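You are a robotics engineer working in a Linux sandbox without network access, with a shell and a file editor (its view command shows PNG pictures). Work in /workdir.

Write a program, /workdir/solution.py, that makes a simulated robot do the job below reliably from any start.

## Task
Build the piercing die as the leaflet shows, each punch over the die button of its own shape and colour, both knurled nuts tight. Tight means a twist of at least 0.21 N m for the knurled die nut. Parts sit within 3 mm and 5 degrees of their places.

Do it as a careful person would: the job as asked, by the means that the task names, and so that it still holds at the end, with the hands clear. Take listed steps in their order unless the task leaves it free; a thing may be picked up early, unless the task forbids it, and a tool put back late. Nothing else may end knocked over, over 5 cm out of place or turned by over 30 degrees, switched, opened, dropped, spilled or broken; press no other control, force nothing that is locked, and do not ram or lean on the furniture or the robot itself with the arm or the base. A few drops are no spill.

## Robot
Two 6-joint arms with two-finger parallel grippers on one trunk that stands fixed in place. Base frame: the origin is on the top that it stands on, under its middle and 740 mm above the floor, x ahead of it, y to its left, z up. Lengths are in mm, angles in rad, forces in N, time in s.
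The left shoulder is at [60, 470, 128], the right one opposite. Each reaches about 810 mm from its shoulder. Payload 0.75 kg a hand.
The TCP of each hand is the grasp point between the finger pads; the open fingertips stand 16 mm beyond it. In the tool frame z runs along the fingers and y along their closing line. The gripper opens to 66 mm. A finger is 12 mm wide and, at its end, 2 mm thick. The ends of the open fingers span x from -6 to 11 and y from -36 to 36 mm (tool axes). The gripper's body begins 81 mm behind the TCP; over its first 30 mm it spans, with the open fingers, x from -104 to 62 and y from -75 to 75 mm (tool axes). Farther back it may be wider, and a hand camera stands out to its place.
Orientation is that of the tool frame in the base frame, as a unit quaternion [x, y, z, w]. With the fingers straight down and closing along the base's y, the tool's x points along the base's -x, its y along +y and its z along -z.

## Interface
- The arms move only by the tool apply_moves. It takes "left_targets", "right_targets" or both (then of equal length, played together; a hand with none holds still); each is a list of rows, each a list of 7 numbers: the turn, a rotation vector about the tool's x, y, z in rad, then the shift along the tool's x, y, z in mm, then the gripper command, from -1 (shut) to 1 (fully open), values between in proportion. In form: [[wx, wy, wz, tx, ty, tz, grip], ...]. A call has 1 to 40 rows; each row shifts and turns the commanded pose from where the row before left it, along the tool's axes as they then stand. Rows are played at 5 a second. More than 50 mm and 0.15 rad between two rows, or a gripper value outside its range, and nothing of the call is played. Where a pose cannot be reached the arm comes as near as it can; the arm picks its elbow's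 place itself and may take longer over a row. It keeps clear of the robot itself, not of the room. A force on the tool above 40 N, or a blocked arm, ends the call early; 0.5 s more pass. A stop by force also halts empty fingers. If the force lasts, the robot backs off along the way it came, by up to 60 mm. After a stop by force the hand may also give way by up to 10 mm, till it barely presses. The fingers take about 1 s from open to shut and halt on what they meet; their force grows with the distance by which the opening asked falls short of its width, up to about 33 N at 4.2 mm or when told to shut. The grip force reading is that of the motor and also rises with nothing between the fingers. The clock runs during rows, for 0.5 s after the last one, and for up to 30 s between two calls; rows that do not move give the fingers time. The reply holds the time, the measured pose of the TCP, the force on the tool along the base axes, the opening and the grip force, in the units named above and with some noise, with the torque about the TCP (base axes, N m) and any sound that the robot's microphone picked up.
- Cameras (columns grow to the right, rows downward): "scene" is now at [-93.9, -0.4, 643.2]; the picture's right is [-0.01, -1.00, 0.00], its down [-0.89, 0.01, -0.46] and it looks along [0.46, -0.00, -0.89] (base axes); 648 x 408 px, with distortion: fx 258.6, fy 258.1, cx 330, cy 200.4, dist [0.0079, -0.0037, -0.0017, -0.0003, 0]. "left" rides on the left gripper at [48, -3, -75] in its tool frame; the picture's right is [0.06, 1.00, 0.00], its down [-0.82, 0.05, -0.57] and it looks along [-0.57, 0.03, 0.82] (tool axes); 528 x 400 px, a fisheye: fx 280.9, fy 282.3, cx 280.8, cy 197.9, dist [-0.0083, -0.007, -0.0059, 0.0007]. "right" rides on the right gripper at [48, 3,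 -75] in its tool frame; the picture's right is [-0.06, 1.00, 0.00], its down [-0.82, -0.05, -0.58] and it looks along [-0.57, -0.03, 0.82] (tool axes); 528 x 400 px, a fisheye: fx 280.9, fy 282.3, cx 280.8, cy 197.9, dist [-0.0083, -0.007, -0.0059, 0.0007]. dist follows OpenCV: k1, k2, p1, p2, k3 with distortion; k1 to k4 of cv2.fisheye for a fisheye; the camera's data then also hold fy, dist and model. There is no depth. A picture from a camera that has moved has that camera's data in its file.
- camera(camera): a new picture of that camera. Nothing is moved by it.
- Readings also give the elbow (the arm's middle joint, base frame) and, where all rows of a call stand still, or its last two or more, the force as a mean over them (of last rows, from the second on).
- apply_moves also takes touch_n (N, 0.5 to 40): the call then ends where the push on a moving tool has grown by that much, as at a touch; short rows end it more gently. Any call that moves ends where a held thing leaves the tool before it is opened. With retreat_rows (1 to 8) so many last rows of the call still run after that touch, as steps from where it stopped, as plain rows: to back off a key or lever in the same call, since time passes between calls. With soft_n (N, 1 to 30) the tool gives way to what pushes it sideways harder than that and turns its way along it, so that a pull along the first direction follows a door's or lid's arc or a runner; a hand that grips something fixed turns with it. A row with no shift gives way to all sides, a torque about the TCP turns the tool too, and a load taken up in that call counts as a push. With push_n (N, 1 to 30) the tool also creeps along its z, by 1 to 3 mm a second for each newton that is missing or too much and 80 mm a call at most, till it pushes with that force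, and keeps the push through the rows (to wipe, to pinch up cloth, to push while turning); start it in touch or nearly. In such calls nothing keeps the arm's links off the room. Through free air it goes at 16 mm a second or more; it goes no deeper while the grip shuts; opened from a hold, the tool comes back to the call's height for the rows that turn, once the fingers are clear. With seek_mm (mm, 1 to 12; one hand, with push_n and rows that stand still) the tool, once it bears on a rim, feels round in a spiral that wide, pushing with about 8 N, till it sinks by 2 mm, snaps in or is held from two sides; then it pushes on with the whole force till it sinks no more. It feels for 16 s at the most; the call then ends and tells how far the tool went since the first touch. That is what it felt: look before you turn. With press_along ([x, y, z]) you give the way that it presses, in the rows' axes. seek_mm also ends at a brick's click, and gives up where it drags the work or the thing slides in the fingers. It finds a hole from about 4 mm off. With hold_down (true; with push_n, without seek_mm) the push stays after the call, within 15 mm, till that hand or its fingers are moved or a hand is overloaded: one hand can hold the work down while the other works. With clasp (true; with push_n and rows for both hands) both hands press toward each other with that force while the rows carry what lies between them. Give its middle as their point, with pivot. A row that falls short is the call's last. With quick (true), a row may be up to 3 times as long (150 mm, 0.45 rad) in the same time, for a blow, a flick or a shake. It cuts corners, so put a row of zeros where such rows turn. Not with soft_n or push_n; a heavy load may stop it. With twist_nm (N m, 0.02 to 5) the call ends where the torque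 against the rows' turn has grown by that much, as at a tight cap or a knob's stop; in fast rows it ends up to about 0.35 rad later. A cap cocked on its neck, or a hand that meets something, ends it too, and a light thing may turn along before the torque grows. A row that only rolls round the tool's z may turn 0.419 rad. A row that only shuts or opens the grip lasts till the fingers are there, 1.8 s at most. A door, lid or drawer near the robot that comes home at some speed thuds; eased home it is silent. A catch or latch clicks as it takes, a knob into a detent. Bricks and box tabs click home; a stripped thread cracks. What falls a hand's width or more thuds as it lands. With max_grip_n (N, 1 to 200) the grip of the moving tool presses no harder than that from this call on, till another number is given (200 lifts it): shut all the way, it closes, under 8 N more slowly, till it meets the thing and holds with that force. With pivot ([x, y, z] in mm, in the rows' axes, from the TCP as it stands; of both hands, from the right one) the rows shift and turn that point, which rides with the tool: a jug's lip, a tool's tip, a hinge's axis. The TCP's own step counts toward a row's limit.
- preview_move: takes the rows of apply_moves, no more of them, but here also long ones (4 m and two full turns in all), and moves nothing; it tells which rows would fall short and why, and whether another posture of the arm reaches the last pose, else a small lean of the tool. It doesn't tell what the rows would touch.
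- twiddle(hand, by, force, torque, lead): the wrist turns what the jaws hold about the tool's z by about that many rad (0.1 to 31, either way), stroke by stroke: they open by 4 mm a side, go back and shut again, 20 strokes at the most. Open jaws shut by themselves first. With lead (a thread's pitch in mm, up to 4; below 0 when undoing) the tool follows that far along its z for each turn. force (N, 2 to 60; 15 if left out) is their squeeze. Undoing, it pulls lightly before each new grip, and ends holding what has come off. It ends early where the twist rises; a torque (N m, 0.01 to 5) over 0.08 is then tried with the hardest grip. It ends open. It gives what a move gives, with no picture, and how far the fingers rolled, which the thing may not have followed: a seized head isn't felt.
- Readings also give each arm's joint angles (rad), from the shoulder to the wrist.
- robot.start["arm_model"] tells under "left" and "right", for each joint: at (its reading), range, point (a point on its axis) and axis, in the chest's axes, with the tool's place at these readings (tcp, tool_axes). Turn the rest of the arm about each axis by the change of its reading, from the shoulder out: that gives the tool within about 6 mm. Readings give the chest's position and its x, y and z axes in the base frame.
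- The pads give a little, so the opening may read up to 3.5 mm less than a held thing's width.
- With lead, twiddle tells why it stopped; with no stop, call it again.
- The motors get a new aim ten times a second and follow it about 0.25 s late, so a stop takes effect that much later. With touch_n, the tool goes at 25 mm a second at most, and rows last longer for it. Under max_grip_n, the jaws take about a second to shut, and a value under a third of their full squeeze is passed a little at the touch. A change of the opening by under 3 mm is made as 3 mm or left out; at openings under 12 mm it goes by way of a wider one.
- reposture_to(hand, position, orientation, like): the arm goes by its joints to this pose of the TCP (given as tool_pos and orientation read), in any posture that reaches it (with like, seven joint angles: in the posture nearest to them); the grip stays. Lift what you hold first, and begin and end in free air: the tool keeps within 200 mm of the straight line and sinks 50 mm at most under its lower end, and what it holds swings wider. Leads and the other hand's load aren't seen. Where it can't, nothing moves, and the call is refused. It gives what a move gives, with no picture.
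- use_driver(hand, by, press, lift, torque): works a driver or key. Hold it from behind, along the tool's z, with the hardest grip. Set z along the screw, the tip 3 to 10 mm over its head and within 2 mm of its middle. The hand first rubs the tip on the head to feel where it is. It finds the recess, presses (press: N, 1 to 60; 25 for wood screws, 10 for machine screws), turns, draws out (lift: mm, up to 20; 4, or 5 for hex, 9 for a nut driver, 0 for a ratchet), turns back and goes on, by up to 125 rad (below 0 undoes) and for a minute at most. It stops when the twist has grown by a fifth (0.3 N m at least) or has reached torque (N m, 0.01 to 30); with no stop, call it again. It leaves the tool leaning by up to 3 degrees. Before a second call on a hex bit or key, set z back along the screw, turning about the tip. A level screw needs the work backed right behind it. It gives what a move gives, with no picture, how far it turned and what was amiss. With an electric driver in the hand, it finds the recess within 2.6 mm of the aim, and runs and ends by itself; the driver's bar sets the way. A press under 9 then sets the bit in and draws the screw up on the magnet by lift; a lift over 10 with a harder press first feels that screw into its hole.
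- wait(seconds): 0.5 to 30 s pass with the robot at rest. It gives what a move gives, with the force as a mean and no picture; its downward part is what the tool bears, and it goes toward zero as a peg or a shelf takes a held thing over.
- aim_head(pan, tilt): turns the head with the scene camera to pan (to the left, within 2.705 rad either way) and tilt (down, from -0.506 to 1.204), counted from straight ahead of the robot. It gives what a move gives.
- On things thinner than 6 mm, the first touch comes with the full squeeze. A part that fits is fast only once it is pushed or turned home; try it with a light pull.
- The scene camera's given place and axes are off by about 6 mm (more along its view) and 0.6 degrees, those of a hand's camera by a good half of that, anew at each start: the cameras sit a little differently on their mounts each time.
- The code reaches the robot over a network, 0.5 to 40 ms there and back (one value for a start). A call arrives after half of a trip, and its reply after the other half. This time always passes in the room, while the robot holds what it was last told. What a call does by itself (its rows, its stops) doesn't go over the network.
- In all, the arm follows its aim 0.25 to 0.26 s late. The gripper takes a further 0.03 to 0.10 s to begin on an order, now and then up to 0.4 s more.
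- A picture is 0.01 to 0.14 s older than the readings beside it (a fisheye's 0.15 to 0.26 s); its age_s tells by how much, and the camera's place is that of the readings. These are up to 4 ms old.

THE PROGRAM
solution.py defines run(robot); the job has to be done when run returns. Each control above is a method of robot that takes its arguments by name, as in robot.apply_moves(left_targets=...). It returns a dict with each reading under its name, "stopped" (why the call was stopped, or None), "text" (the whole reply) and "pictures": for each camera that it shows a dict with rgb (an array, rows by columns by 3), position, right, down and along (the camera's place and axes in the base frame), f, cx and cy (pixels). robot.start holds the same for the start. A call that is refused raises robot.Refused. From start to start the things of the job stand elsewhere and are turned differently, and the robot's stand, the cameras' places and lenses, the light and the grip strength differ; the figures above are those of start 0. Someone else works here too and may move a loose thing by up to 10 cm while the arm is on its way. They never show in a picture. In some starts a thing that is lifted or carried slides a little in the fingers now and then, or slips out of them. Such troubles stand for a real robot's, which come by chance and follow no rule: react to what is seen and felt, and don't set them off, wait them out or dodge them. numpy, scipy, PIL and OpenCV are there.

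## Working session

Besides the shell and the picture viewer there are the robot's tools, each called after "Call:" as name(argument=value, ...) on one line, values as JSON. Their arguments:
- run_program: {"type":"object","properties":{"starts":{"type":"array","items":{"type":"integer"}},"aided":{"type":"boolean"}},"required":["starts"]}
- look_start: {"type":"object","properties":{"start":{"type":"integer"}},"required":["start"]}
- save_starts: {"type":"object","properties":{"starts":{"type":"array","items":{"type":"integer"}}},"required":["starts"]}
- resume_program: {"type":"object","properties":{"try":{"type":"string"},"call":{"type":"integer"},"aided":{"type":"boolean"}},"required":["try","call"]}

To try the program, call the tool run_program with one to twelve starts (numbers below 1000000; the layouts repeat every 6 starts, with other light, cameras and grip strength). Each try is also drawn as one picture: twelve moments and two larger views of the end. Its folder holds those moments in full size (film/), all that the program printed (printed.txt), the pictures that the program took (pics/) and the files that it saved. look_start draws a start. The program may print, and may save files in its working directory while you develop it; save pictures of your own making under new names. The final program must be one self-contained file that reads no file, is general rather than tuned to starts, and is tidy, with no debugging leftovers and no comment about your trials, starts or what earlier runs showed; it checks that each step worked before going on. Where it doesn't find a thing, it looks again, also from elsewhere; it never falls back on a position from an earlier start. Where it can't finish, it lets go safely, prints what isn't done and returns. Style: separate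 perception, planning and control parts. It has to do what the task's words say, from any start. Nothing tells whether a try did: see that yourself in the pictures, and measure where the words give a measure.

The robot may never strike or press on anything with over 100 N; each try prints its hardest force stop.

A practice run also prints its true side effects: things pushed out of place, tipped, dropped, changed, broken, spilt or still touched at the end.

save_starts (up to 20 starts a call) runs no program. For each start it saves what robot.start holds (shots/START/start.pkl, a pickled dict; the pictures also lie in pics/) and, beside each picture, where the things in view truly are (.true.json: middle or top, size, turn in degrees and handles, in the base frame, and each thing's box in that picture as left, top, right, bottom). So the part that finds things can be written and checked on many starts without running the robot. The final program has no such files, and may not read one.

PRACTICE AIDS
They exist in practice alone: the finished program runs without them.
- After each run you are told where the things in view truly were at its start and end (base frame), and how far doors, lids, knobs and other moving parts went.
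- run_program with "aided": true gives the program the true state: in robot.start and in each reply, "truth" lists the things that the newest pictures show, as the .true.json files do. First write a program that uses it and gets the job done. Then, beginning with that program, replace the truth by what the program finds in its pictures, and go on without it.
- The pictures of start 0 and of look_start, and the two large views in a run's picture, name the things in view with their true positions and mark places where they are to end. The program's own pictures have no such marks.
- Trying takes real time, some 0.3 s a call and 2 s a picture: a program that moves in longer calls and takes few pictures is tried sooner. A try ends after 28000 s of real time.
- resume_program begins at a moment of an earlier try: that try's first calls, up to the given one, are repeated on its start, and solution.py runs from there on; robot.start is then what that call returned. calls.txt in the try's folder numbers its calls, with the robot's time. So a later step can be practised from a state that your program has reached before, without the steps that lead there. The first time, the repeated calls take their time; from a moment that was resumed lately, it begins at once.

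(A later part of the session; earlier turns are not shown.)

```bash
cd /workdir && cat src/55_skills.py
```

```text
TIPS = (TIP_X, 0, TIP_Z)
PAD_OVERHANG = 1.2
RUBS = (1.5, 3, 4.5, 6)
# Where a part is landed, try by try, from where its seat is seen to be.
LANDINGS = [(0, 0)] * 3 + polygon(2.6, 5)[[0, 2, 4, 1, 3]].tolist()
# Where each arm first looks at the die from: sideways offset, distance, yaw and lean of the hand.
FIRST_LOOKS = ((0, 210, -45, 0), (0, 170, 0, 0), (30, 170, -90, 0), (40, 170, -90, -15),
               (0, 170, -135, 0), (0, 170, -45, 15), (-20, 165, -90, 0))


class Worker(Arm):
    """An arm that finds its way over the table, and takes and fits parts."""

    def __init__(self, robot, side):
        super().__init__(robot, side)
        self.sign = 1 if side == 'left' else -1
        self.world = self.hold = None
        self.parked = False

    # ------------------------------------------------------------ getting about

    def outline(self, swing=0.0):
        """Points on the hand and its load, which may swing so far about the closing line."""
        points = [hand_points(round(self.gap))]
        for angle in {-swing, 0, swing} if self.load else ():
            points.append(load_points(self.load.kind, about(shift(*TIPS), (0, 0, 0, 0, angle, 0)) @ self.held))
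        return np.vstack(points)

    def reach(self, target):
        """Go to target over all that is in the way; returns False, without moving, if there is no way."""
        chart = Chart(self.world.bodies(self.load))
        for swing in (0.5, 0.25, 0.0) if self.load else (0.0,):
            for route in islice(routes(self.calibration, self.pose, target, chart, self.outline(swing)), 8):
                if self.can_follow(route):
                    self.parked = False
                    self.calibration.new_visit()
                    self.follow(route)
                    return True
        return False

    def travel(self, target):
        if not self.reach(target):
            raise Setback(f'the {self.side} arm finds no way')

    def park(self):
        if not self.parked:
            self.travel(planar(300, 380 * self.sign, 0, 260) @ DOWN)
            self.parked = True

    def withdraw(self):
        start = self.pose
        self.move(shift(z=8) @ start, 4)
        self.move(drawn_in(self.calibration, shift(z=40) @ start, 0.985))

    # ------------------------------------------------------------------ looking

    def peer_at(self, point, reach, yaw, lean=0):
        """Bring the camera to look at a point; yaw and lean are in degrees.  Returns whether it could."""
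        target = drawn_in(self.calibration, looking_at(point, reach, self.sign * yaw * DEG, lean * DEG))
        points = carry(target, self.outline())
        target = shift(z=max(0, Chart(self.world.bodies()).shortfall(points, TRANSIT_MARGIN) + 12)) @ target
        return posture(self.calibration, target) is not None and pole_gap(points) > 15 and self.reach(target)

    def get_bearings(self):
        """Learn how the camera sits on the hand and how the arm errs, by looking at the die from all round."""
        world, sights = self.world, 0
        self.calibration = Calibration(self.kinematics, world.die)
        for aside, reach, yaw, lean in FIRST_LOOKS:
            if self.peer_at(carry(world.die, (0, 0, BASE_TOP)) + (0, aside * self.sign, 0), reach, yaw, lean):
                if not sights:
                    self.measure_mount()
                picture = self.picture()
                if world.sight_die(self, picture):
                    sights += 1
                    world.weigh_pins(self.view(picture))
        if sights < 3:
            raise Setback(f'the {self.side} camera does not find the die')
        world.orient_die()

    def measure_mount(self):
        pictures = []
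        for opening in (40, 20, OPEN_GAP):
            self.grip(opening)
            pictures.append((self.picture(), self.gap))
        self.mount = find_mount(pictures, self.mount)

    def look_round(self):
        """A new view, with the arm's bearings renewed if the die is in it."""
        picture = self.picture()
        self.world.sight_die(self, picture)
        return self.view(picture)

    def look_at(self, thing):
        pose = self.world.examine(self, self.picture(), thing)
        if pose is None:
            raise thing.lose('is not where it was')
        return pose

    def look_over(self, thing, hold, height):
        """Hover above a grasp and look at the thing."""
        target = drawn_in(self.calibration, shift(z=height) @ thing.pose @ hold, 0.975)
        if distance(self.pose, target) < 60 and np.linalg.norm(to_twist(invert(self.pose) @ target)[3:]) < 0.15:
            self.move(target)
        else:
            self.travel(target)
        self.grip(grip_opening(thing.kind))
        return self.look_at(thing)

    # ------------------------------------------------------- taking and leaving

    @property
    def foot(self):
        """The middle of the load's underside, in the tool's frame."""
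        return self.held[:3, 3]

    def bearing(self, pose):
        """The tool's pose that brings the load to pose."""
        return pose @ invert(self.held)

    def planner(self):
        return Planner({self.side: self.calibration}, self.load.kind, self.world.bodies(self.load), self.world.table_top)

    def close_on(self, thing):
        self.relax()
        self.grip(0)
        trace('gap', self.gap)  #dev
        if not self.holds(thing.kind.width):
            self.grip(grip_opening(thing.kind))
            raise thing.lose('is not between the fingers')

    def take(self, thing, hold):
        """Close on a thing that has just been looked at, and lift it clear."""
        kind = thing.kind
        grasp = self.look_over(thing, hold, 24) @ hold
        self.settle(shift(z=24) @ grasp, TIPS, (1.2, 1.2, 4, 0.03, 0.03, 0.03), 2)
        self.move(shift(z=3) @ grasp, 6)
        grasp = self.look_at(thing) @ hold
        self.settle(grasp, TIPS, (0.8, 0.8, 0.8, 0.02, 0.02, 0.015), 4)
        trace_arm(self, 'grasp', grasp, TIPS)  #dev
        strayed = to_twist(shift(*np.negative(TIPS)) @ invert(self.pose) @ grasp @ shift(*TIPS))
        self.close_on(thing)
        self.load, self.hold, self.calibration.payload = thing, hold, kind.mass
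        self.held = about(shift(*TIPS), strayed * (1, 0, 1, 0, 1, not kind.closings)) @ invert(hold)
        self.carry_load()
        self.world.examine_load(self, self.picture(), fresh=True)
        self.draw_out(15)

    def draw_out(self, more):
        """Draw the load straight up until it is free, and so much more."""
        start, depth = self.pose, self.world.depth_of(self.load)
        if depth > 2 and not self.glide(shift(z=depth + 3) @ start, self.foot, (0.5, 0.5, 1.5, 0.012, 0.012, 0.012), 7, 24):
            raise Setback(f'the {self.load.kind.name} does not come out')
        self.move(shift(z=depth + more) @ start)

    def let_go(self):
        """Open the fingers a little, if they are closed on something."""
        self.relax()
        self.drop_load()
        if self.gap > self.opening + 3:
            self.grip(self.gap + 12.5)

    def set_down(self, goal):
        """Put the load on the table."""
        thing = self.load
        self.travel(self.bearing(shift(z=25) @ goal))
        self.world.examine_load(self, self.picture())
        self.move(self.bearing(shift(z=5) @ goal), 6)
        self.settle(self.bearing(shift(z=4) @ goal), self.foot, (2, 2, 2, 0.008, 0.008, 0.03), 3)
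        self.glide(self.bearing(shift(z=-2.5) @ goal), self.foot, (2, 2, 1, 0.01, 0.01, 0.03), 2.5, 2)
        trace_arm(self, 'set down', self.bearing(goal), self.foot)  #dev
        self.let_go()
        thing.pose, thing.seen_by = goal, None
        self.withdraw()

    def get_clear(self):
        """After a setback: leave the load on a free spot, or else on whatever is under it, and back away."""
        with suppress(Setback):
            if self.load:
                self.draw_out(10)
                for place in self.planner().resting_places(self.side, invert(self.held)):
                    with suppress(Setback):
                        if self.load:
                            self.set_down(place)
        with suppress(Setback):
            if self.load:
                lowest = carry(self.load.pose, self.load.kind.shape.corners)[:, 2].min()
                self.glide(shift(z=-lowest) @ self.pose, self.foot, (2, 2, 1, 0.02, 0.02, 0.03), 6, 2)
        if self.load:
            self.load.lose('was left')
        with suppress(Setback):
            self.let_go()
        with suppress(Setback):
            self.withdraw()

    # ------------------------------------------------------------------ fitting

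    def grasp_serves(self, seat, goal):
        """Whether the load can still be fitted as it now sits in the fingers."""
        slid = to_twist(self.hold @ self.held)
        if np.linalg.norm(slid[:3]) < 3 and np.linalg.norm(slid[3:]) < 4 * DEG:
            return True
        if seat.kind is NUT and tilt(self.bearing(goal) @ DOWN) > 8 * DEG:
            return False
        return np.isfinite(self.planner().cost(self.side, shift(z=seat.release + 1.5) @ goal, invert(self.held)))

    def take_aim(self, seat, goal):
        """Look at the die and the load; returns the goal, moved along with the parts that guide it."""
        picture = self.picture()
        self.world.examine_load(self, picture)
        if not self.grasp_serves(seat, goal):
            raise Setback(f'the {seat.kind.name} has slid too far in the fingers')
        self.world.sight_die(self, picture)
        return self.world.play(self.view(picture), seat) @ goal

    def approach(self, seat, goal):
        """Carry the load to some way above its seat; returns the goal as seen from there."""
        above = shift(z=seat.entry + 22) @ goal
        if not seat.kind.long:
            self.travel(self.bearing(above))
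            return self.take_aim(seat, goal)
        across = self.world.die[:3, 1] * np.sign(self.world.die[0, 1])
        self.travel(self.bearing(shift(*(45 * across)) @ above))
        aim = self.take_aim(seat, goal)
        self.move(self.bearing(shift(*(45 * across)) @ above))
        self.move(self.bearing(shift(z=seat.entry + 22) @ aim))
        return aim

    def poise(self, seat, goal, aim):
        """Hold the load level, a little above its seat; returns the goal as seen from there."""
        lean = 0.012 if seat.kind.long else 0.02
        for _ in range(4):
            target = self.bearing(shift(z=seat.entry + 7) @ aim)
            self.move(target, 6)
            self.settle(target, self.foot, (1.5, 1.5, 2.5, lean / 2, lean / 2, 0.015), 3)
            aim = self.take_aim(seat, goal)
            off = to_twist(invert(shift(z=seat.entry + 7) @ aim) @ self.load.pose)
            if np.abs(off / (3, 3, 3.5, lean, lean, 0.04)).max() < 1:
                break
        return aim

    def land(self, seat, aim):
        """Bring the load down on the mouth of its seat with a light push; returns whether it went in."""
        rim, long = shift(z=seat.entry) @ aim, seat.kind.long
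        tolerance = (0.35, 0.35, 0.5, *[0.015 if long else 0.025] * 2, 0.004 if long else 0.012)
        self.line_up(self.bearing(rim), self.foot, tolerance, 3)
        self.sink(self.foot, rim[2, 3] + 3.2, 4)
        self.line_up(self.bearing(rim), self.foot, tolerance, 16)
        trace_arm(self, 'lined', self.bearing(rim), self.foot)  #dev
        return self.sink_in(seat, aim)

    def sink_in(self, seat, aim):
        rim, bite = aim[2, 3] + seat.entry, 4.2 if seat.release else 6
        self.sink(self.foot, rim - bite, 5)
        trace_arm(self, 'sunk', self.bearing(shift(z=seat.entry) @ aim), self.foot)  #dev
        return self.height(self.foot) < rim - (1.8 if seat.kind is NUT else 0.68 * bite)

    def jiggle(self, kind, radius):
        self.rub(self.foot, radius, radius * (0.003 if kind.long else 0.02) * bool(kind.turns))
        trace('rubbed', radius)  #dev

    def feel_for(self, seat, aim, radii):
        """Rub the load round on the mouth of its seat; returns whether it went in."""
        for radius in radii:
            self.jiggle(seat.kind, radius)
            if self.sink_in(seat, aim):
                return True
        return False

    def lower(self, seat, aim):
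        """Guide the load down its seat, jiggling it where it hangs; returns whether it is seen to be far enough."""
        found = np.clip(to_twist(invert(aim) @ self.load.pose), -1.5, 1.5)
        goal = self.bearing(shift(z=seat.release or -2) @ aim @ from_twist(found * (0.5, 0.5, 0, 0, 0, 0.5)))
        for radius in RUBS[1:]:
            self.glide(goal, self.foot, (0.6, 0.6, 1, 0.012, 0.012, 0.005 if seat.kind.long else 0.012), 6, 8)
            trace_arm(self, 'down', self.bearing(aim), self.foot)  #dev
            if not seat.release + 3 < self.height(self.foot) - aim[2, 3] < seat.entry - 8:
                break
            self.jiggle(seat.kind, radius)
        self.relax()
        picture = self.picture()
        self.world.examine_load(self, picture)
        self.world.sight_die(self, picture)
        trace('HOME?', show(invert(aim) @ self.load.pose))  #dev
        return -4.5 < (self.load.pose - aim)[2, 3] < seat.release + 4 and tilt(self.load.pose) < 6 * DEG

    def catch_thread(self):
        """Give a nut on its stud a part turn; less of one if it sits askew in the fingers and would wobble."""
        self.roll(min(self.roll_room(1), 0.05 / max(tilt(self.held @ DOWN), 0.03)), self.foot)
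        trace_nut(self, 'caught')  #dev
        return True

    def insert(self, seat, goal):
        """Put the load into its seat, looking anew after each miss, and let go; returns where it went."""
        aim = self.approach(seat, goal)
        for attempt, aside in enumerate(LANDINGS):
            aim = self.poise(seat, goal, aim)
            radii = RUBS[:1 if seat.kind.tall else 2 + attempt]
            if self.land(seat, shift(*aside) @ aim) or self.feel_for(seat, aim, radii):
                if self.catch_thread() if seat.kind is NUT else self.lower(seat, aim):
                    self.let_go()
                    return aim
            trace('MISS', attempt)  #dev
            self.draw_out(6)
        if seat.kind.keyed:
            # A keyed shank looks much the same an eighth of a turn on, so that is tried next.
            self.held = self.held @ turn(z=np.pi / 4)
        raise Setback(f'the {seat.kind.name} does not go in')

    def press_home(self, goal):
        """Press a button down with both fingertips, one on each side of its hole; returns whether it is home."""
        axes = frame(self.pose[:3, :3])
        corner = np.add(TIPS, (np.clip(-60 * axes[2, 0], -4, 4), 0, PAD_OVERHANG))
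        on_top = shift(*carry(goal, (0, 0, 20))) @ axes @ shift(*-corner)
        home = carry(on_top, corner)[2]
        self.move(shift(z=15) @ on_top, 5)
        self.grip(17.5)
        self.line_up(shift(z=5) @ on_top, corner, (0.7, 0.7, 1, 0.05, 0.05, 0.05), 6)
        self.sink(corner, home, 5)
        for force in (10, 16, 21, 25, 29, 33):
            self.press(on_top, corner, force)
            trace_arm(self, f'home {force}', on_top, corner)  #dev
            proud = self.height(corner) - home
            if proud < (0.4 if force < 29 else 1.5):
                break
        self.relax()
        return proud < 2.2

    def grip_nut(self, nut, rolled):
        """Take a new grip on a nut on its stud, with the hand rolled so far."""
        self.let_go()
        self.roll(rolled - self.rolled, TIPS)
        self.settle(self.round_nut(nut), TIPS, (0.7, 0.7, 1.2, 0.02, 0.02, 0.03), 5)
        trace_arm(self, 'round nut', self.round_nut(nut), TIPS)  #dev
        self.close_on(nut)

    def round_nut(self, nut, rise=0.0):
        return hand_at(planar(*nut.pose[:2, 3], heading(self.pose), nut.pose[2, 3] + 10 + rise))

    def wind(self, end, wanted, twists):
        """Roll on toward end, the slower the stiffer it goes; returns whether the twist has got to be the wanted one.

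        Fingers that slip can't give that much, so somewhat less is asked the longer the nut has been stiff.
        """
        step, track = 0.06, [(self.rolled, carry(self.pose, TIPS))]
        while end - self.rolled > 0.06 and len(track) < 80:
            stop = self.roll(min(step, end - self.rolled), TIPS)
            trace_nut(self, 'wind', self.twist > STIFF_TWIST and len(track) % 4 == 1)  #dev
            track.append((self.rolled, carry(self.pose, TIPS)))
            walked = max(np.linalg.norm(track[-1][1] - tips) for rolled, tips in track if self.rolled - rolled < 0.5)
            if stop or walked > 3 or not self.holds(NUT.width):
                trace('WALKED', stop, walked)  #dev
                break
            twists.append(self.twist)
            bar = max(LEAST_TWIST, wanted - 0.004 * sum(twist > STIFF_TWIST for twist in twists))
            if sum(twist > bar for twist in twists[-6:]) >= 2:
                return True
            step = np.clip((bar + 0.05 - self.twist) / 1.2, 0.04, 0.35)
        return False

    def tighten(self, nut, twist, run, ease):
        """Run a nut down its stud, stroke by stroke; returns whether it took the twist."""
        nut.pose = self.world.play(self.look_round(), nut.seat) @ self.world.die @ nut.seat.place
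        self.grip(grip_opening(NUT))
        self.settle(self.round_nut(nut, 24), TIPS, (1.2, 1.2, 4, 0.02, 0.02, 0.03), 2)
        self.move(self.round_nut(nut, 2), 6)
        first, last = self.rolled - self.roll_room(-1), self.rolled + self.roll_room(1)
        trace('stroke', first, last)  #dev
        if last - first < 0.7:
            raise Setback('there is no room to turn the nut')
        twists, firm = [], False
        while run > 0.3 and not firm:
            self.grip_nut(nut, first)
            self.sink(TIPS, self.height(TIPS) - 2, 3)
            firm = self.wind(min(last, first + run), twist, twists)
            run -= max(self.rolled - first, (last - first) / 2)
            trace_nut(self, 'turned', True)  #dev
        strokes = int(np.ceil(ease / (last - first))) if firm else 0
        for _ in range(strokes):
            self.grip_nut(nut, last)
            self.roll(-ease / strokes, TIPS)
            trace_nut(self, 'eased', True)  #dev
        self.let_go()
        self.withdraw()
        return firm
```

```bash
cd /workdir && cat src/50_control.py src/60_job.py
```

```text
# ================================================================== control

SUBSETS = np.array(list(product((False, True), repeat=6)))
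SHOULDER, ELBOW, ROLL, LIGHT_JOINTS = 1, 2, 5, [0, 4, 5]
STIFFNESS = np.array([150, 250, 300, 100, 100, 15])  # N m per rad


class Arm:
    """One arm with its gripper and its camera; its moves make up for sag and friction."""

    def __init__(self, robot, side):
        self.robot, self.side = robot, side
        self.kinematics = Kinematics(robot.start, side)
        self.calibration = Calibration(self.kinematics)
        self.friction = Friction()
        self.opening = OPEN_GAP
        self.load = self.held = None
        self._read(robot.start)
        self._aim_at_reading()
        self.mount = invert(self.command) @ View.stated_pose(robot.start['pictures'][side])

    def _read(self, reply):
        side = self.side
        self.reply = reply
        self.reading = frame(quaternion_rotation(reply[side + '_orientation']), reply[side + '_tool_pos'])
        self.joints = self.kinematics.reconcile(self.reading, np.array(reply[side + '_joint angles'])[JOINTS])
        self.gap = reply[side + '_finger_gap']
        self.carry_load()

    def carry_load(self):
        if self.load:
            self.load.pose = self.pose @ self.held

    def _aim_at_reading(self):
        self.aim = self.joints.copy()
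        self.command = self.kinematics.pose(self.aim)

    @property
    def pose(self):
        return self.calibration.pose(self.joints)

    def _rows(self, aims, stride=45.0, swing=0.14):
        rows, command = [], self.command
        for aim in aims:
            for step in between(command, self.kinematics.pose(aim), stride, swing):
                twist = np.round(to_twist(invert(command) @ step), 9)
                rows.append([*twist[3:].tolist(), *twist[:3].tolist(), 2 * self.opening / OPEN_GAP - 1])
                command = step
        return rows

    def _play(self, aims, **options):
        """Send the joints through some aims; returns why the robot stopped early, if it did."""
        rows, stop = self._rows(aims), None
        self.aim, self.command = aims[-1], self.kinematics.pose(aims[-1])
        while rows and not stop:
            try:
                self._read(self.robot.apply_moves(**{self.side + '_targets': rows[:40]}, **options))
                stop = self.reply['stopped'] or ('out of reach' if 'short by' in self.reply['text'] else None)
            except self.robot.Refused as refusal:
                stop = str(refusal)
            rows = rows[40:]
        if stop:
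            trace('lost aim', tell(self.reply))  #dev
            self.rebase()
        if self.load and not self.holds(self.load.kind.width):
            raise self.drop_load().lose('has slipped out of the fingers')
        return stop

    def drop_load(self):
        """Count the hand as empty; returns what it held."""
        thing, self.load, self.calibration.payload = self.load, None, 0.0
        return thing

    def rebase(self):
        """After a stop the robot has changed the command by itself: agree on it anew."""
        self._aim_at_reading()
        try:
            self._read(self.robot.reposture_to(
                hand=self.side, position=self.command[:3, 3].tolist(), like=self.reply[self.side + '_joint angles'],
                orientation=rotation_quaternion(self.command[:3, :3])))
            trace('rebase', tell(self.reply), show(invert(self.command) @ self.reading))  #dev
        except self.robot.Refused:
            self._aim_at_reading()

    def _postures(self, poses):
        postures = [self.joints]
        for pose in poses:
            postures.append(self.calibration.solve(pose, postures[-1]))
            if postures[-1] is None:
                raise Setback('a pose is out of reach')
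        return postures[1:]

    def can_follow(self, poses, margin=0.0):
        """Ask the robot whether it would get through these poses, with a margin to itself at the last."""
        last = poses[-1]
        towards = [(post - last[:3, 3]) * (1, 1, 0) for post in (self.kinematics.points[0], np.zeros(3))]
        probes = [shift(*(margin * (way / np.linalg.norm(way) - UP))) @ last for way in towards] if margin else []
        try:
            postures = self._postures(poses + probes)
            sampled = postures[len(poses) - 1::-(len(poses) // 36 + 1)][::-1] + postures[len(poses):]
            rows = self._rows(sampled, 1000, 3)
            return 'every row is in reach' in self.robot.preview_move(**{self.side + '_targets': rows})['text']
        except (Setback, self.robot.Refused):
            return False

    def _drive(self, postures, learn=True):
        aims, aim, last = [], self.aim, self.joints
        for wanted in postures:
            steps = np.where(np.abs(wanted - last) > 0.0006, wanted - last, 0)
            lead = self.friction.lead(self.calibration.burden(wanted), np.sign(steps))
            aim, last = np.where(steps, wanted + lead, aim), np.where(steps, wanted, last)
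            aims.append(aim)
        before = self.joints
        stop = self._play(aims + aims[-1:] * (2 if len(aims) > 1 else 1))
        if stop:
            raise Setback(f'the {self.side} arm was stopped: {stop}')
        if learn:
            stuck = (self.joints - before) * np.sign(steps) < 0.0006 if len(postures) == 1 else np.zeros(6, bool)
            self.friction.learn(self.calibration.burden(self.joints), np.sign(steps), self.aim - self.joints, stuck)

    def follow(self, poses):
        """Go through the poses, starting and ending gently."""
        postures = [self.joints, *self._postures(poses)]
        count = len(poses)
        stations = [0.3, *range(1, count), count - 0.45, count - 0.15, count]
        self._drive([np.array([np.interp(at, range(count + 1), column) for column in zip(*postures)]) for at in stations])

    def move(self, target, stride=15.0):
        self.follow(between(self.pose, target, stride))

    def height(self, point):
        return carry(self.pose, point)[2]

    def _motion(self, point):
        return self.calibration.motion(self.joints, frame(position=carry(self.pose, point)))

    def _best_steps(self, target, point, tolerance, subsets, scatter):
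        """A step toward target by those joints whose help outweighs their scatter."""
        wanted = self._postures([target])[0] - self.joints
        motion = self._motion(point) / np.array(tolerance)[:, None]
        miss, noise = motion @ wanted, (np.linalg.norm(motion, axis=0) * scatter) ** 2
        options = []
        for subset in subsets:
            steps = np.zeros(6)
            steps[subset] = np.linalg.lstsq(motion[:, subset], miss, rcond=None)[0]
            options.append((np.sum((miss - motion @ steps) ** 2) + 0.6 * noise[subset].sum(), steps))
        return min(options, key=lambda option: option[0])[1]

    def _step(self, steps):
        worthwhile = np.abs(steps).max() > 0.0006
        if worthwhile:
            self._drive([self.joints + steps])
        return worthwhile

    def settle(self, target, point, tolerance, tries=1):
        """Close in on target; point is the spot, in the tool's frame, that the tolerance is for."""
        for _ in range(tries):
            if not self._step(self._best_steps(target, point, tolerance, SUBSETS, Friction.SCATTER)):
                return

    def _eased(self, shoulder=0.0):
        """The command under which all joints stay put; shoulder is how near that one is to giving way downward."""
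        directions = np.where(np.arange(6) == SHOULDER, shoulder, 0)
        return self.joints + self.friction.lead(self.calibration.burden(self.joints), directions)

    def line_up(self, target, point, tolerance, tries):
        """Trim the light joints until the shoulder alone would lower the tool onto target.

        They move in coarse, uneven steps, so the joints that do the same job take turns.
        """
        subsets, others = SUBSETS[SUBSETS[:, SHOULDER] & ~SUBSETS[:, ELBOW]], np.arange(6) != SHOULDER
        self._play([self._eased(0.6)])
        for count in range(tries):
            scatter = Friction.SCATTER * ((0.45, 0, 1, 1.2, 0.75, 1) if count % 3 == 1 else (1, 0, 1, 0.8, 0.75, 1))
            steps = self._best_steps(target, point, tolerance, subsets, scatter) * others
            trace_arm(self, f'  trim {(steps * 1e3).round()}', target, point)  #dev
            if not self._step(steps):
                break
        self._play([self._eased(0.6)])

    def sink(self, point, height, push):
        """Lower a point in the tool's frame by the shoulder alone; returns False if so many newtons are not enough."""
        lever = -self._motion(point)[2, SHOULDER]
        for _ in range(14):
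            left, sliding = self.height(point) - height, self._eased(1)[SHOULDER]
            room = sliding + push * lever / 1000 / STIFFNESS[SHOULDER] - self.aim[SHOULDER]
            if left < 0.7 or room < 0.001:
                break
            aim = self.aim.copy()
            aim[SHOULDER] = max(aim[SHOULDER], sliding - 0.005)
            aim[SHOULDER] += min(min(left, 2.5) / lever, room)
            if self._play([aim, aim]):
                break
        return self.height(point) - height < 0.7

    def rub(self, point, radius, wiggle):
        """Go once round a circle with the light joints, turning to and fro by wiggle; the push stays as it is."""
        middle, motion = self.aim, self._motion(point)[np.ix_([0, 1, 5], LIGHT_JOINTS)]
        angles = np.linspace(0, 2.5 * np.pi, 16)
        swings = np.zeros((len(angles) + 2, 6))
        swings[1:-1, LIGHT_JOINTS] = np.linalg.solve(
            motion, [radius * np.cos(angles), radius * np.sin(angles), wiggle * np.sin(2.4 * angles)]).T
        bands = self.friction.values[:, 2] * np.sign(np.diff(swings, axis=0))
        self._play([*(middle + swings[1:] + bands), middle])

    def glide(self, target, point, tolerance, stride, push):
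        """Go straight up or down to target in short steps; returns False if a push of so many newtons is not enough."""
        def ahead():
            return carry(target, point)[2] - self.height(point)
        sense, stalls, friction = np.sign(ahead()), 0, self.friction.state()
        for _ in range(int(abs(ahead())) + 12):
            left, force = ahead(), min(push, 4.0 * (stalls - 1))
            if sense * left < 0.8:
                return True
            step = sense * np.clip(abs(left), 2, stride)
            if force > 0:
                self.friction.restore(friction)
                self.press(target, point, -sense * force)
            else:
                self.settle(shift(z=step - left) @ target, point, tolerance)
            trace_arm(self, f'glide {force}', target, point)  #dev
            if sense * (left - ahead()) > max(0.9, 0.25 * abs(step)):
                stalls, friction = 0, self.friction.state()
            elif force >= push:
                break
            else:
                stalls += 1
        self.friction.restore(friction)
        return False

    def _pressing(self, target, point, force):
        """The command that bears straight down on a point in the tool's frame, keeping it over target."""
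        level = shift(z=self.height(point) - carry(target, point)[2]) @ target
        levers = self.kinematics.levers(self.joints, point)
        directions = np.sign(levers * force) * (np.abs(levers) > 0.1)
        lead = self.friction.lead(self.calibration.burden(self.joints), directions)
        return self._postures([level])[0] + lead + levers * force / STIFFNESS

    def press(self, target, point, force):
        aim = self._pressing(target, point, force)
        self._play([(self.aim + aim) / 2, aim, aim, aim])

    def relax(self):
        """Take the strain off the joints without moving them."""
        self._play([self._eased()])

    @property
    def rolled(self):
        """How far the hand is rolled clockwise, seen from behind."""
        return self.kinematics.sense * self.joints[ROLL]

    def roll(self, angle, point, **options):
        """Turn the hand clockwise, seen from behind, round a point in its frame; the push stays as it is.

        Returns why the robot stopped early, if it did.
        """
        angles, centring = np.linspace(0, angle, int(abs(angle) / 0.135) + 2)[1:], LIGHT_JOINTS[:2]
        orbit = np.array([carry(self.pose @ turn(z=part), point) for part in angles]) - carry(self.pose, point)
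        swings = np.zeros((len(angles), 6))
        swings[:, centring] = np.linalg.solve(self._motion(point)[:2, centring], -orbit[:, :2].T).T
        swings[:, ROLL] = self.kinematics.sense * angles
        return self._play(self.aim + swings, **options)

    def roll_room(self, sense):
        """How far the hand can roll clockwise (sense 1) or back (-1), with a margin to the robot itself."""
        inward = -self.pose[:3, 3] * (1, 1, 0)
        start, points, poses = shift(*(8 * inward / np.linalg.norm(inward))) @ self.pose, hand_points(round(self.gap)), []
        for angle in np.arange(0.15, 2.6 - sense * self.rolled, 0.15):
            if pole_gap(carry(start @ turn(z=sense * angle), points)) < 8:
                break
            poses.append(start @ turn(z=sense * angle))
        while poses and not self.can_follow(poses):
            del poses[-2:]
        return 0.15 * len(poses)

    @property
    def twist(self):
        """The torque, in N m, with which the hand turns clockwise."""
        return float(np.dot(self.reply[self.side + '_wrist_torque'], -self.pose[:3, 2]))

    def grip(self, opening):
        if min(opening, OPEN_GAP) != self.opening:
            self.opening = min(opening, OPEN_GAP)
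            self._play([self.aim] * 3)

    def holds(self, width):
        return abs(self.gap + 1 - width) < 3.5

    def picture(self):
        return self.robot.camera(camera=self.side)['pictures'][self.side]

    def view(self, picture=None):
        tool = self.pose
        return View(picture or self.picture(), tool @ self.mount, [Body(finger_shape(round(self.gap)), tool)])

# ====================================================================== job

TRIES = 7
HEAD_TILT = 1.1
SEARCH_GRID = np.array(list(product((-40, 80, 220, 360), (-300, -150, 0, 150, 300), [0])))


class Job:
    """The order of the work, and what to do when a step goes wrong."""

    def __init__(self, robot):
        self.robot = robot
        self.arms = {side: Worker(robot, side) for side in ('left', 'right')}
        self.world = World([arm.kinematics.shoulder for arm in self.arms.values()])
        for arm in self.arms.values():
            arm.world = self.world

    def use(self, side):
        """Get all but one arm out of the way; returns that one."""
        for arm in self.arms.values():
            if arm.side != side:
                arm.park()
        return self.arms.get(side)

    def scene(self):
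        self.use(None)
        return View(self.robot.camera(camera='scene')['pictures']['scene'])

    def prepare(self):
        """Find everything with the head and let each arm get its bearings; failing that, look from elsewhere."""
        for pan in (0, 0.3, -0.3):
            if pan:
                self.robot.aim_head(pan=pan, tilt=HEAD_TILT)
            try:
                self.world.survey(self.scene())
                for side in self.arms:
                    self.use(side).get_bearings()
                return
            except Setback as setback:
                print(f'Setback: {setback}.')
        raise Setback('the die cannot be found')

    def peer_at(self, point):
        """A close view of a point by the handier arm, or None."""
        arms = sorted(self.arms.values(), key=lambda arm: abs(np.linalg.norm(arm.kinematics.shoulder - point) - 380))
        for arm, yaw in product(arms, (-45, 0, -90, -135, 45)):
            if self.use(arm.side).peer_at(point, 210, yaw):
                return arm.look_round()
        return None

    def places_to_look(self, thing, wary):
        """The berth that a lost thing was over, where the head suspects it, where it was last, then everywhere."""
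        scene, berth = self.scene(), self.world.berth(thing)
        self.world.watch.update(scene)
        places = [carry(berth.place, thing.kind.shape.middle)] if berth else []
        places += [find.middle for find in self.world.search(scene, thing, wary)[:5]] + [thing.middle * (1, 1, 0)]
        return places + sorted(SEARCH_GRID, key=lambda point: np.linalg.norm(point - thing.middle))

    def find(self, thing):
        """Look for a lost thing until it shows clearly in the middle of a close view."""
        for wary in (True, False):
            places, seen = self.places_to_look(thing, wary), []
            for arm in self.arms.values():
                arm.grip(OPEN_GAP)
            while places and len(seen) < 40:
                point = places.pop(0)
                view = all(np.linalg.norm(point - other) > 25 for other in seen) and self.peer_at(point)
                if not view:
                    continue
                if self.world.search_berth(view, thing):
                    return
                seen.append(point)
                for find in self.world.search(view, thing, wary)[:1]:
                    if find.quality > SURE_FIT and find.merit > 0.15:
                        if np.linalg.norm(find.middle - point) < 30:
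                            return self.world.take_find(thing, find.pose)
                        places.insert(0, find.middle)
        raise Setback(f'the {thing.kind.name} is nowhere to be seen')

    def muster(self):
        """If anything is lost, see what else has been moved, and find it all."""
        if any(thing.lost for thing in self.world.things):
            self.world.recount(self.scene())
        for thing in self.world.things:
            if thing.lost:
                self.find(thing)

    def planner(self, thing):
        calibrations = {side: arm.calibration for side, arm in self.arms.items()}
        return Planner(calibrations, thing.kind, self.world.bodies(thing), self.world.table_top)

    def leg_for(self, thing, seat, ask_robot=False):
        """The best first leg from where a thing is to a seat, or None."""
        planner, release = self.planner(thing), shift(z=seat.release)

        def passable(leg):
            way = planner.way_to(leg, thing.pose, self.arms[leg.side].pose, seat.entry + 22 if leg.final else 25)
            return way and (not ask_robot or self.use(leg.side).can_follow(way, 7))

        leg = planner.choose(thing.pose, release @ self.world.die @ seat.place, passable, thing.shunned)
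        return leg._replace(goal=invert(release) @ leg.goal) if leg and leg.final else leg

    def cost(self, thing, seat):
        if self.world.has_entered(thing, seat):
            return -99
        leg = self.leg_for(thing, seat)
        return leg.cost if leg else 99

    def next_pair(self, seats):
        """The part and the seat to do next: the easiest of the pairing that is easiest in all."""
        things = self.world.loose(seats[0].kind)
        seats = [seat for seat in seats if seat.kind is seats[0].kind]
        if len(seats) == 1:
            return things[0], seats[0]
        costs = [[self.cost(thing, seat) for thing in things] for seat in seats]
        trace('costs', np.round(costs, 1).tolist())  #dev
        order = min(permutations(range(len(things))), key=lambda order: sum(row[k] for row, k in zip(costs, order)))
        row = min(range(len(seats)), key=lambda row: costs[row][order[row]])
        return things[order[row]], seats[row]

    def choose_end(self, thing, seat):
        """Of a fallen part whose ends are alike, count the handier one as its top."""
        if thing.kind.reversible and not thing.upright:
            first, cost = thing.pose, self.cost(thing, seat)
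            thing.pose = about(frame(position=thing.middle), (0, 0, 0, 0, 0, np.pi)) @ first
            if self.cost(thing, seat) > cost:
                thing.pose = first

    def fetch(self, thing, seat):
        """Pick a thing up with the arm and the grasp that suit its seat; returns the leg begun."""
        self.choose_end(thing, seat)
        for _ in range(4):
            leg, middle, before = self.leg_for(thing, seat, True), thing.middle, thing.pose
            if not leg:
                raise thing.lose('cannot be taken to its place from where it seems to be')
            trace('leg', thing.kind.name, leg.side, 'final' if leg.final else show(leg.goal), round(leg.cost, 1), show(thing.pose @ leg.hold @ DOWN))  #dev
            arm = self.use(leg.side)
            arm.look_over(thing, leg.hold, HOVER)
            if np.linalg.norm(thing.middle - middle) < 4 and abs(heading(thing.pose @ invert(before))) < 0.12:
                break
        thing.shunned.append(leg)
        arm.take(thing, leg.hold)
        return leg

    def bring(self, thing, seat):
        """Carry a thing into its seat, by way of the table if need be; returns the arm that let go of it."""
        for _ in range(4):
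            leg = self.fetch(thing, seat)
            arm = self.arms[leg.side]
            if leg.final:
                thing.pose = arm.insert(seat, leg.goal)
                return arm
            arm.set_down(leg.goal)
        raise Setback(f'the {thing.kind.name} gets no nearer to its place')

    def hand_over(self, thing, seat):
        """Bring the handiest arm over a thing that is in its seat; returns that arm."""
        planner, place = self.planner(thing), shift(z=seat.release) @ self.world.die @ seat.place
        costs = planner.table(place, 0)
        for side, *grasp in sorted(costs, key=costs.get)[:12]:
            if self.use(side).reach(shift(z=30) @ place @ planner.holds[tuple(grasp)]):
                return self.arms[side]
        raise Setback(f'no arm gets to the {thing.kind.name}')

    def fit(self, thing, seat):
        if self.world.has_entered(thing, seat):
            arm, thing.pose = self.hand_over(thing, seat), shift(z=(seat.place - thing.pose)[2, 3]) @ thing.pose
            arm.look_round()
        else:
            arm = self.bring(thing, seat)
        pressed = seat.release and seat.kind is not NUT and arm.press_home(thing.pose)
        arm.withdraw()
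        if not (pressed or thing.kind is NUT or not seat.release and self.world.is_home(arm.look_round(), thing)):
            raise thing.lose('is not home')
        thing.seat = seat
        self.world.tightenings = list(TIGHTENINGS)

    def tighten(self, seat, twist, run, ease):
        nut = next(thing for thing in self.world.things if thing.seat is seat)
        arm = self.hand_over(nut, seat)
        firm = arm.tighten(nut, twist, run, ease)
        if not ease and not (firm and self.world.is_home(arm.look_round(), nut)):
            raise Setback('the nut is not down and tight')

    def advance(self):
        world = self.world
        checkpoint(self, world.undone()[0])  #dev
        self.muster()
        seats = next((world.vacant(seats) for seats in STEPS if world.vacant(seats)), None)
        if seats:
            self.fit(*self.next_pair(seats))
        else:
            self.tighten(*world.tightenings[0])
            del world.tightenings[0]

    def build(self):
        """Work through the leaflet's steps; each gets several tries."""
        setbacks = Counter()
        while self.world.undone():
            stage = len(self.world.undone()), len(self.world.tightenings)
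            try:
                self.advance()
            except Setback as setback:
                trace('SETBACK', setback)  #dev
                setbacks[stage] += 1
                if setbacks[stage] == TRIES:
                    raise
                print(f'Setback: {setback}.')
                self.get_clear()

    def get_clear(self):
        for arm in self.arms.values():
            if not arm.parked:
                arm.get_clear()

    def finish(self):
        for arm in self.arms.values():
            with suppress(Setback):
                arm.park()
        undone = self.world.undone()
        print('Not done: ' + ', '.join(undone) + '.' if undone else 'The die is built and both nuts are tight.')


def run(robot):
    job = Job(robot)
    try:
        job.prepare()
        job.build()
    except Setback as setback:
        print(f'Giving up: {setback}.')
        job.get_clear()
    job.finish()
```

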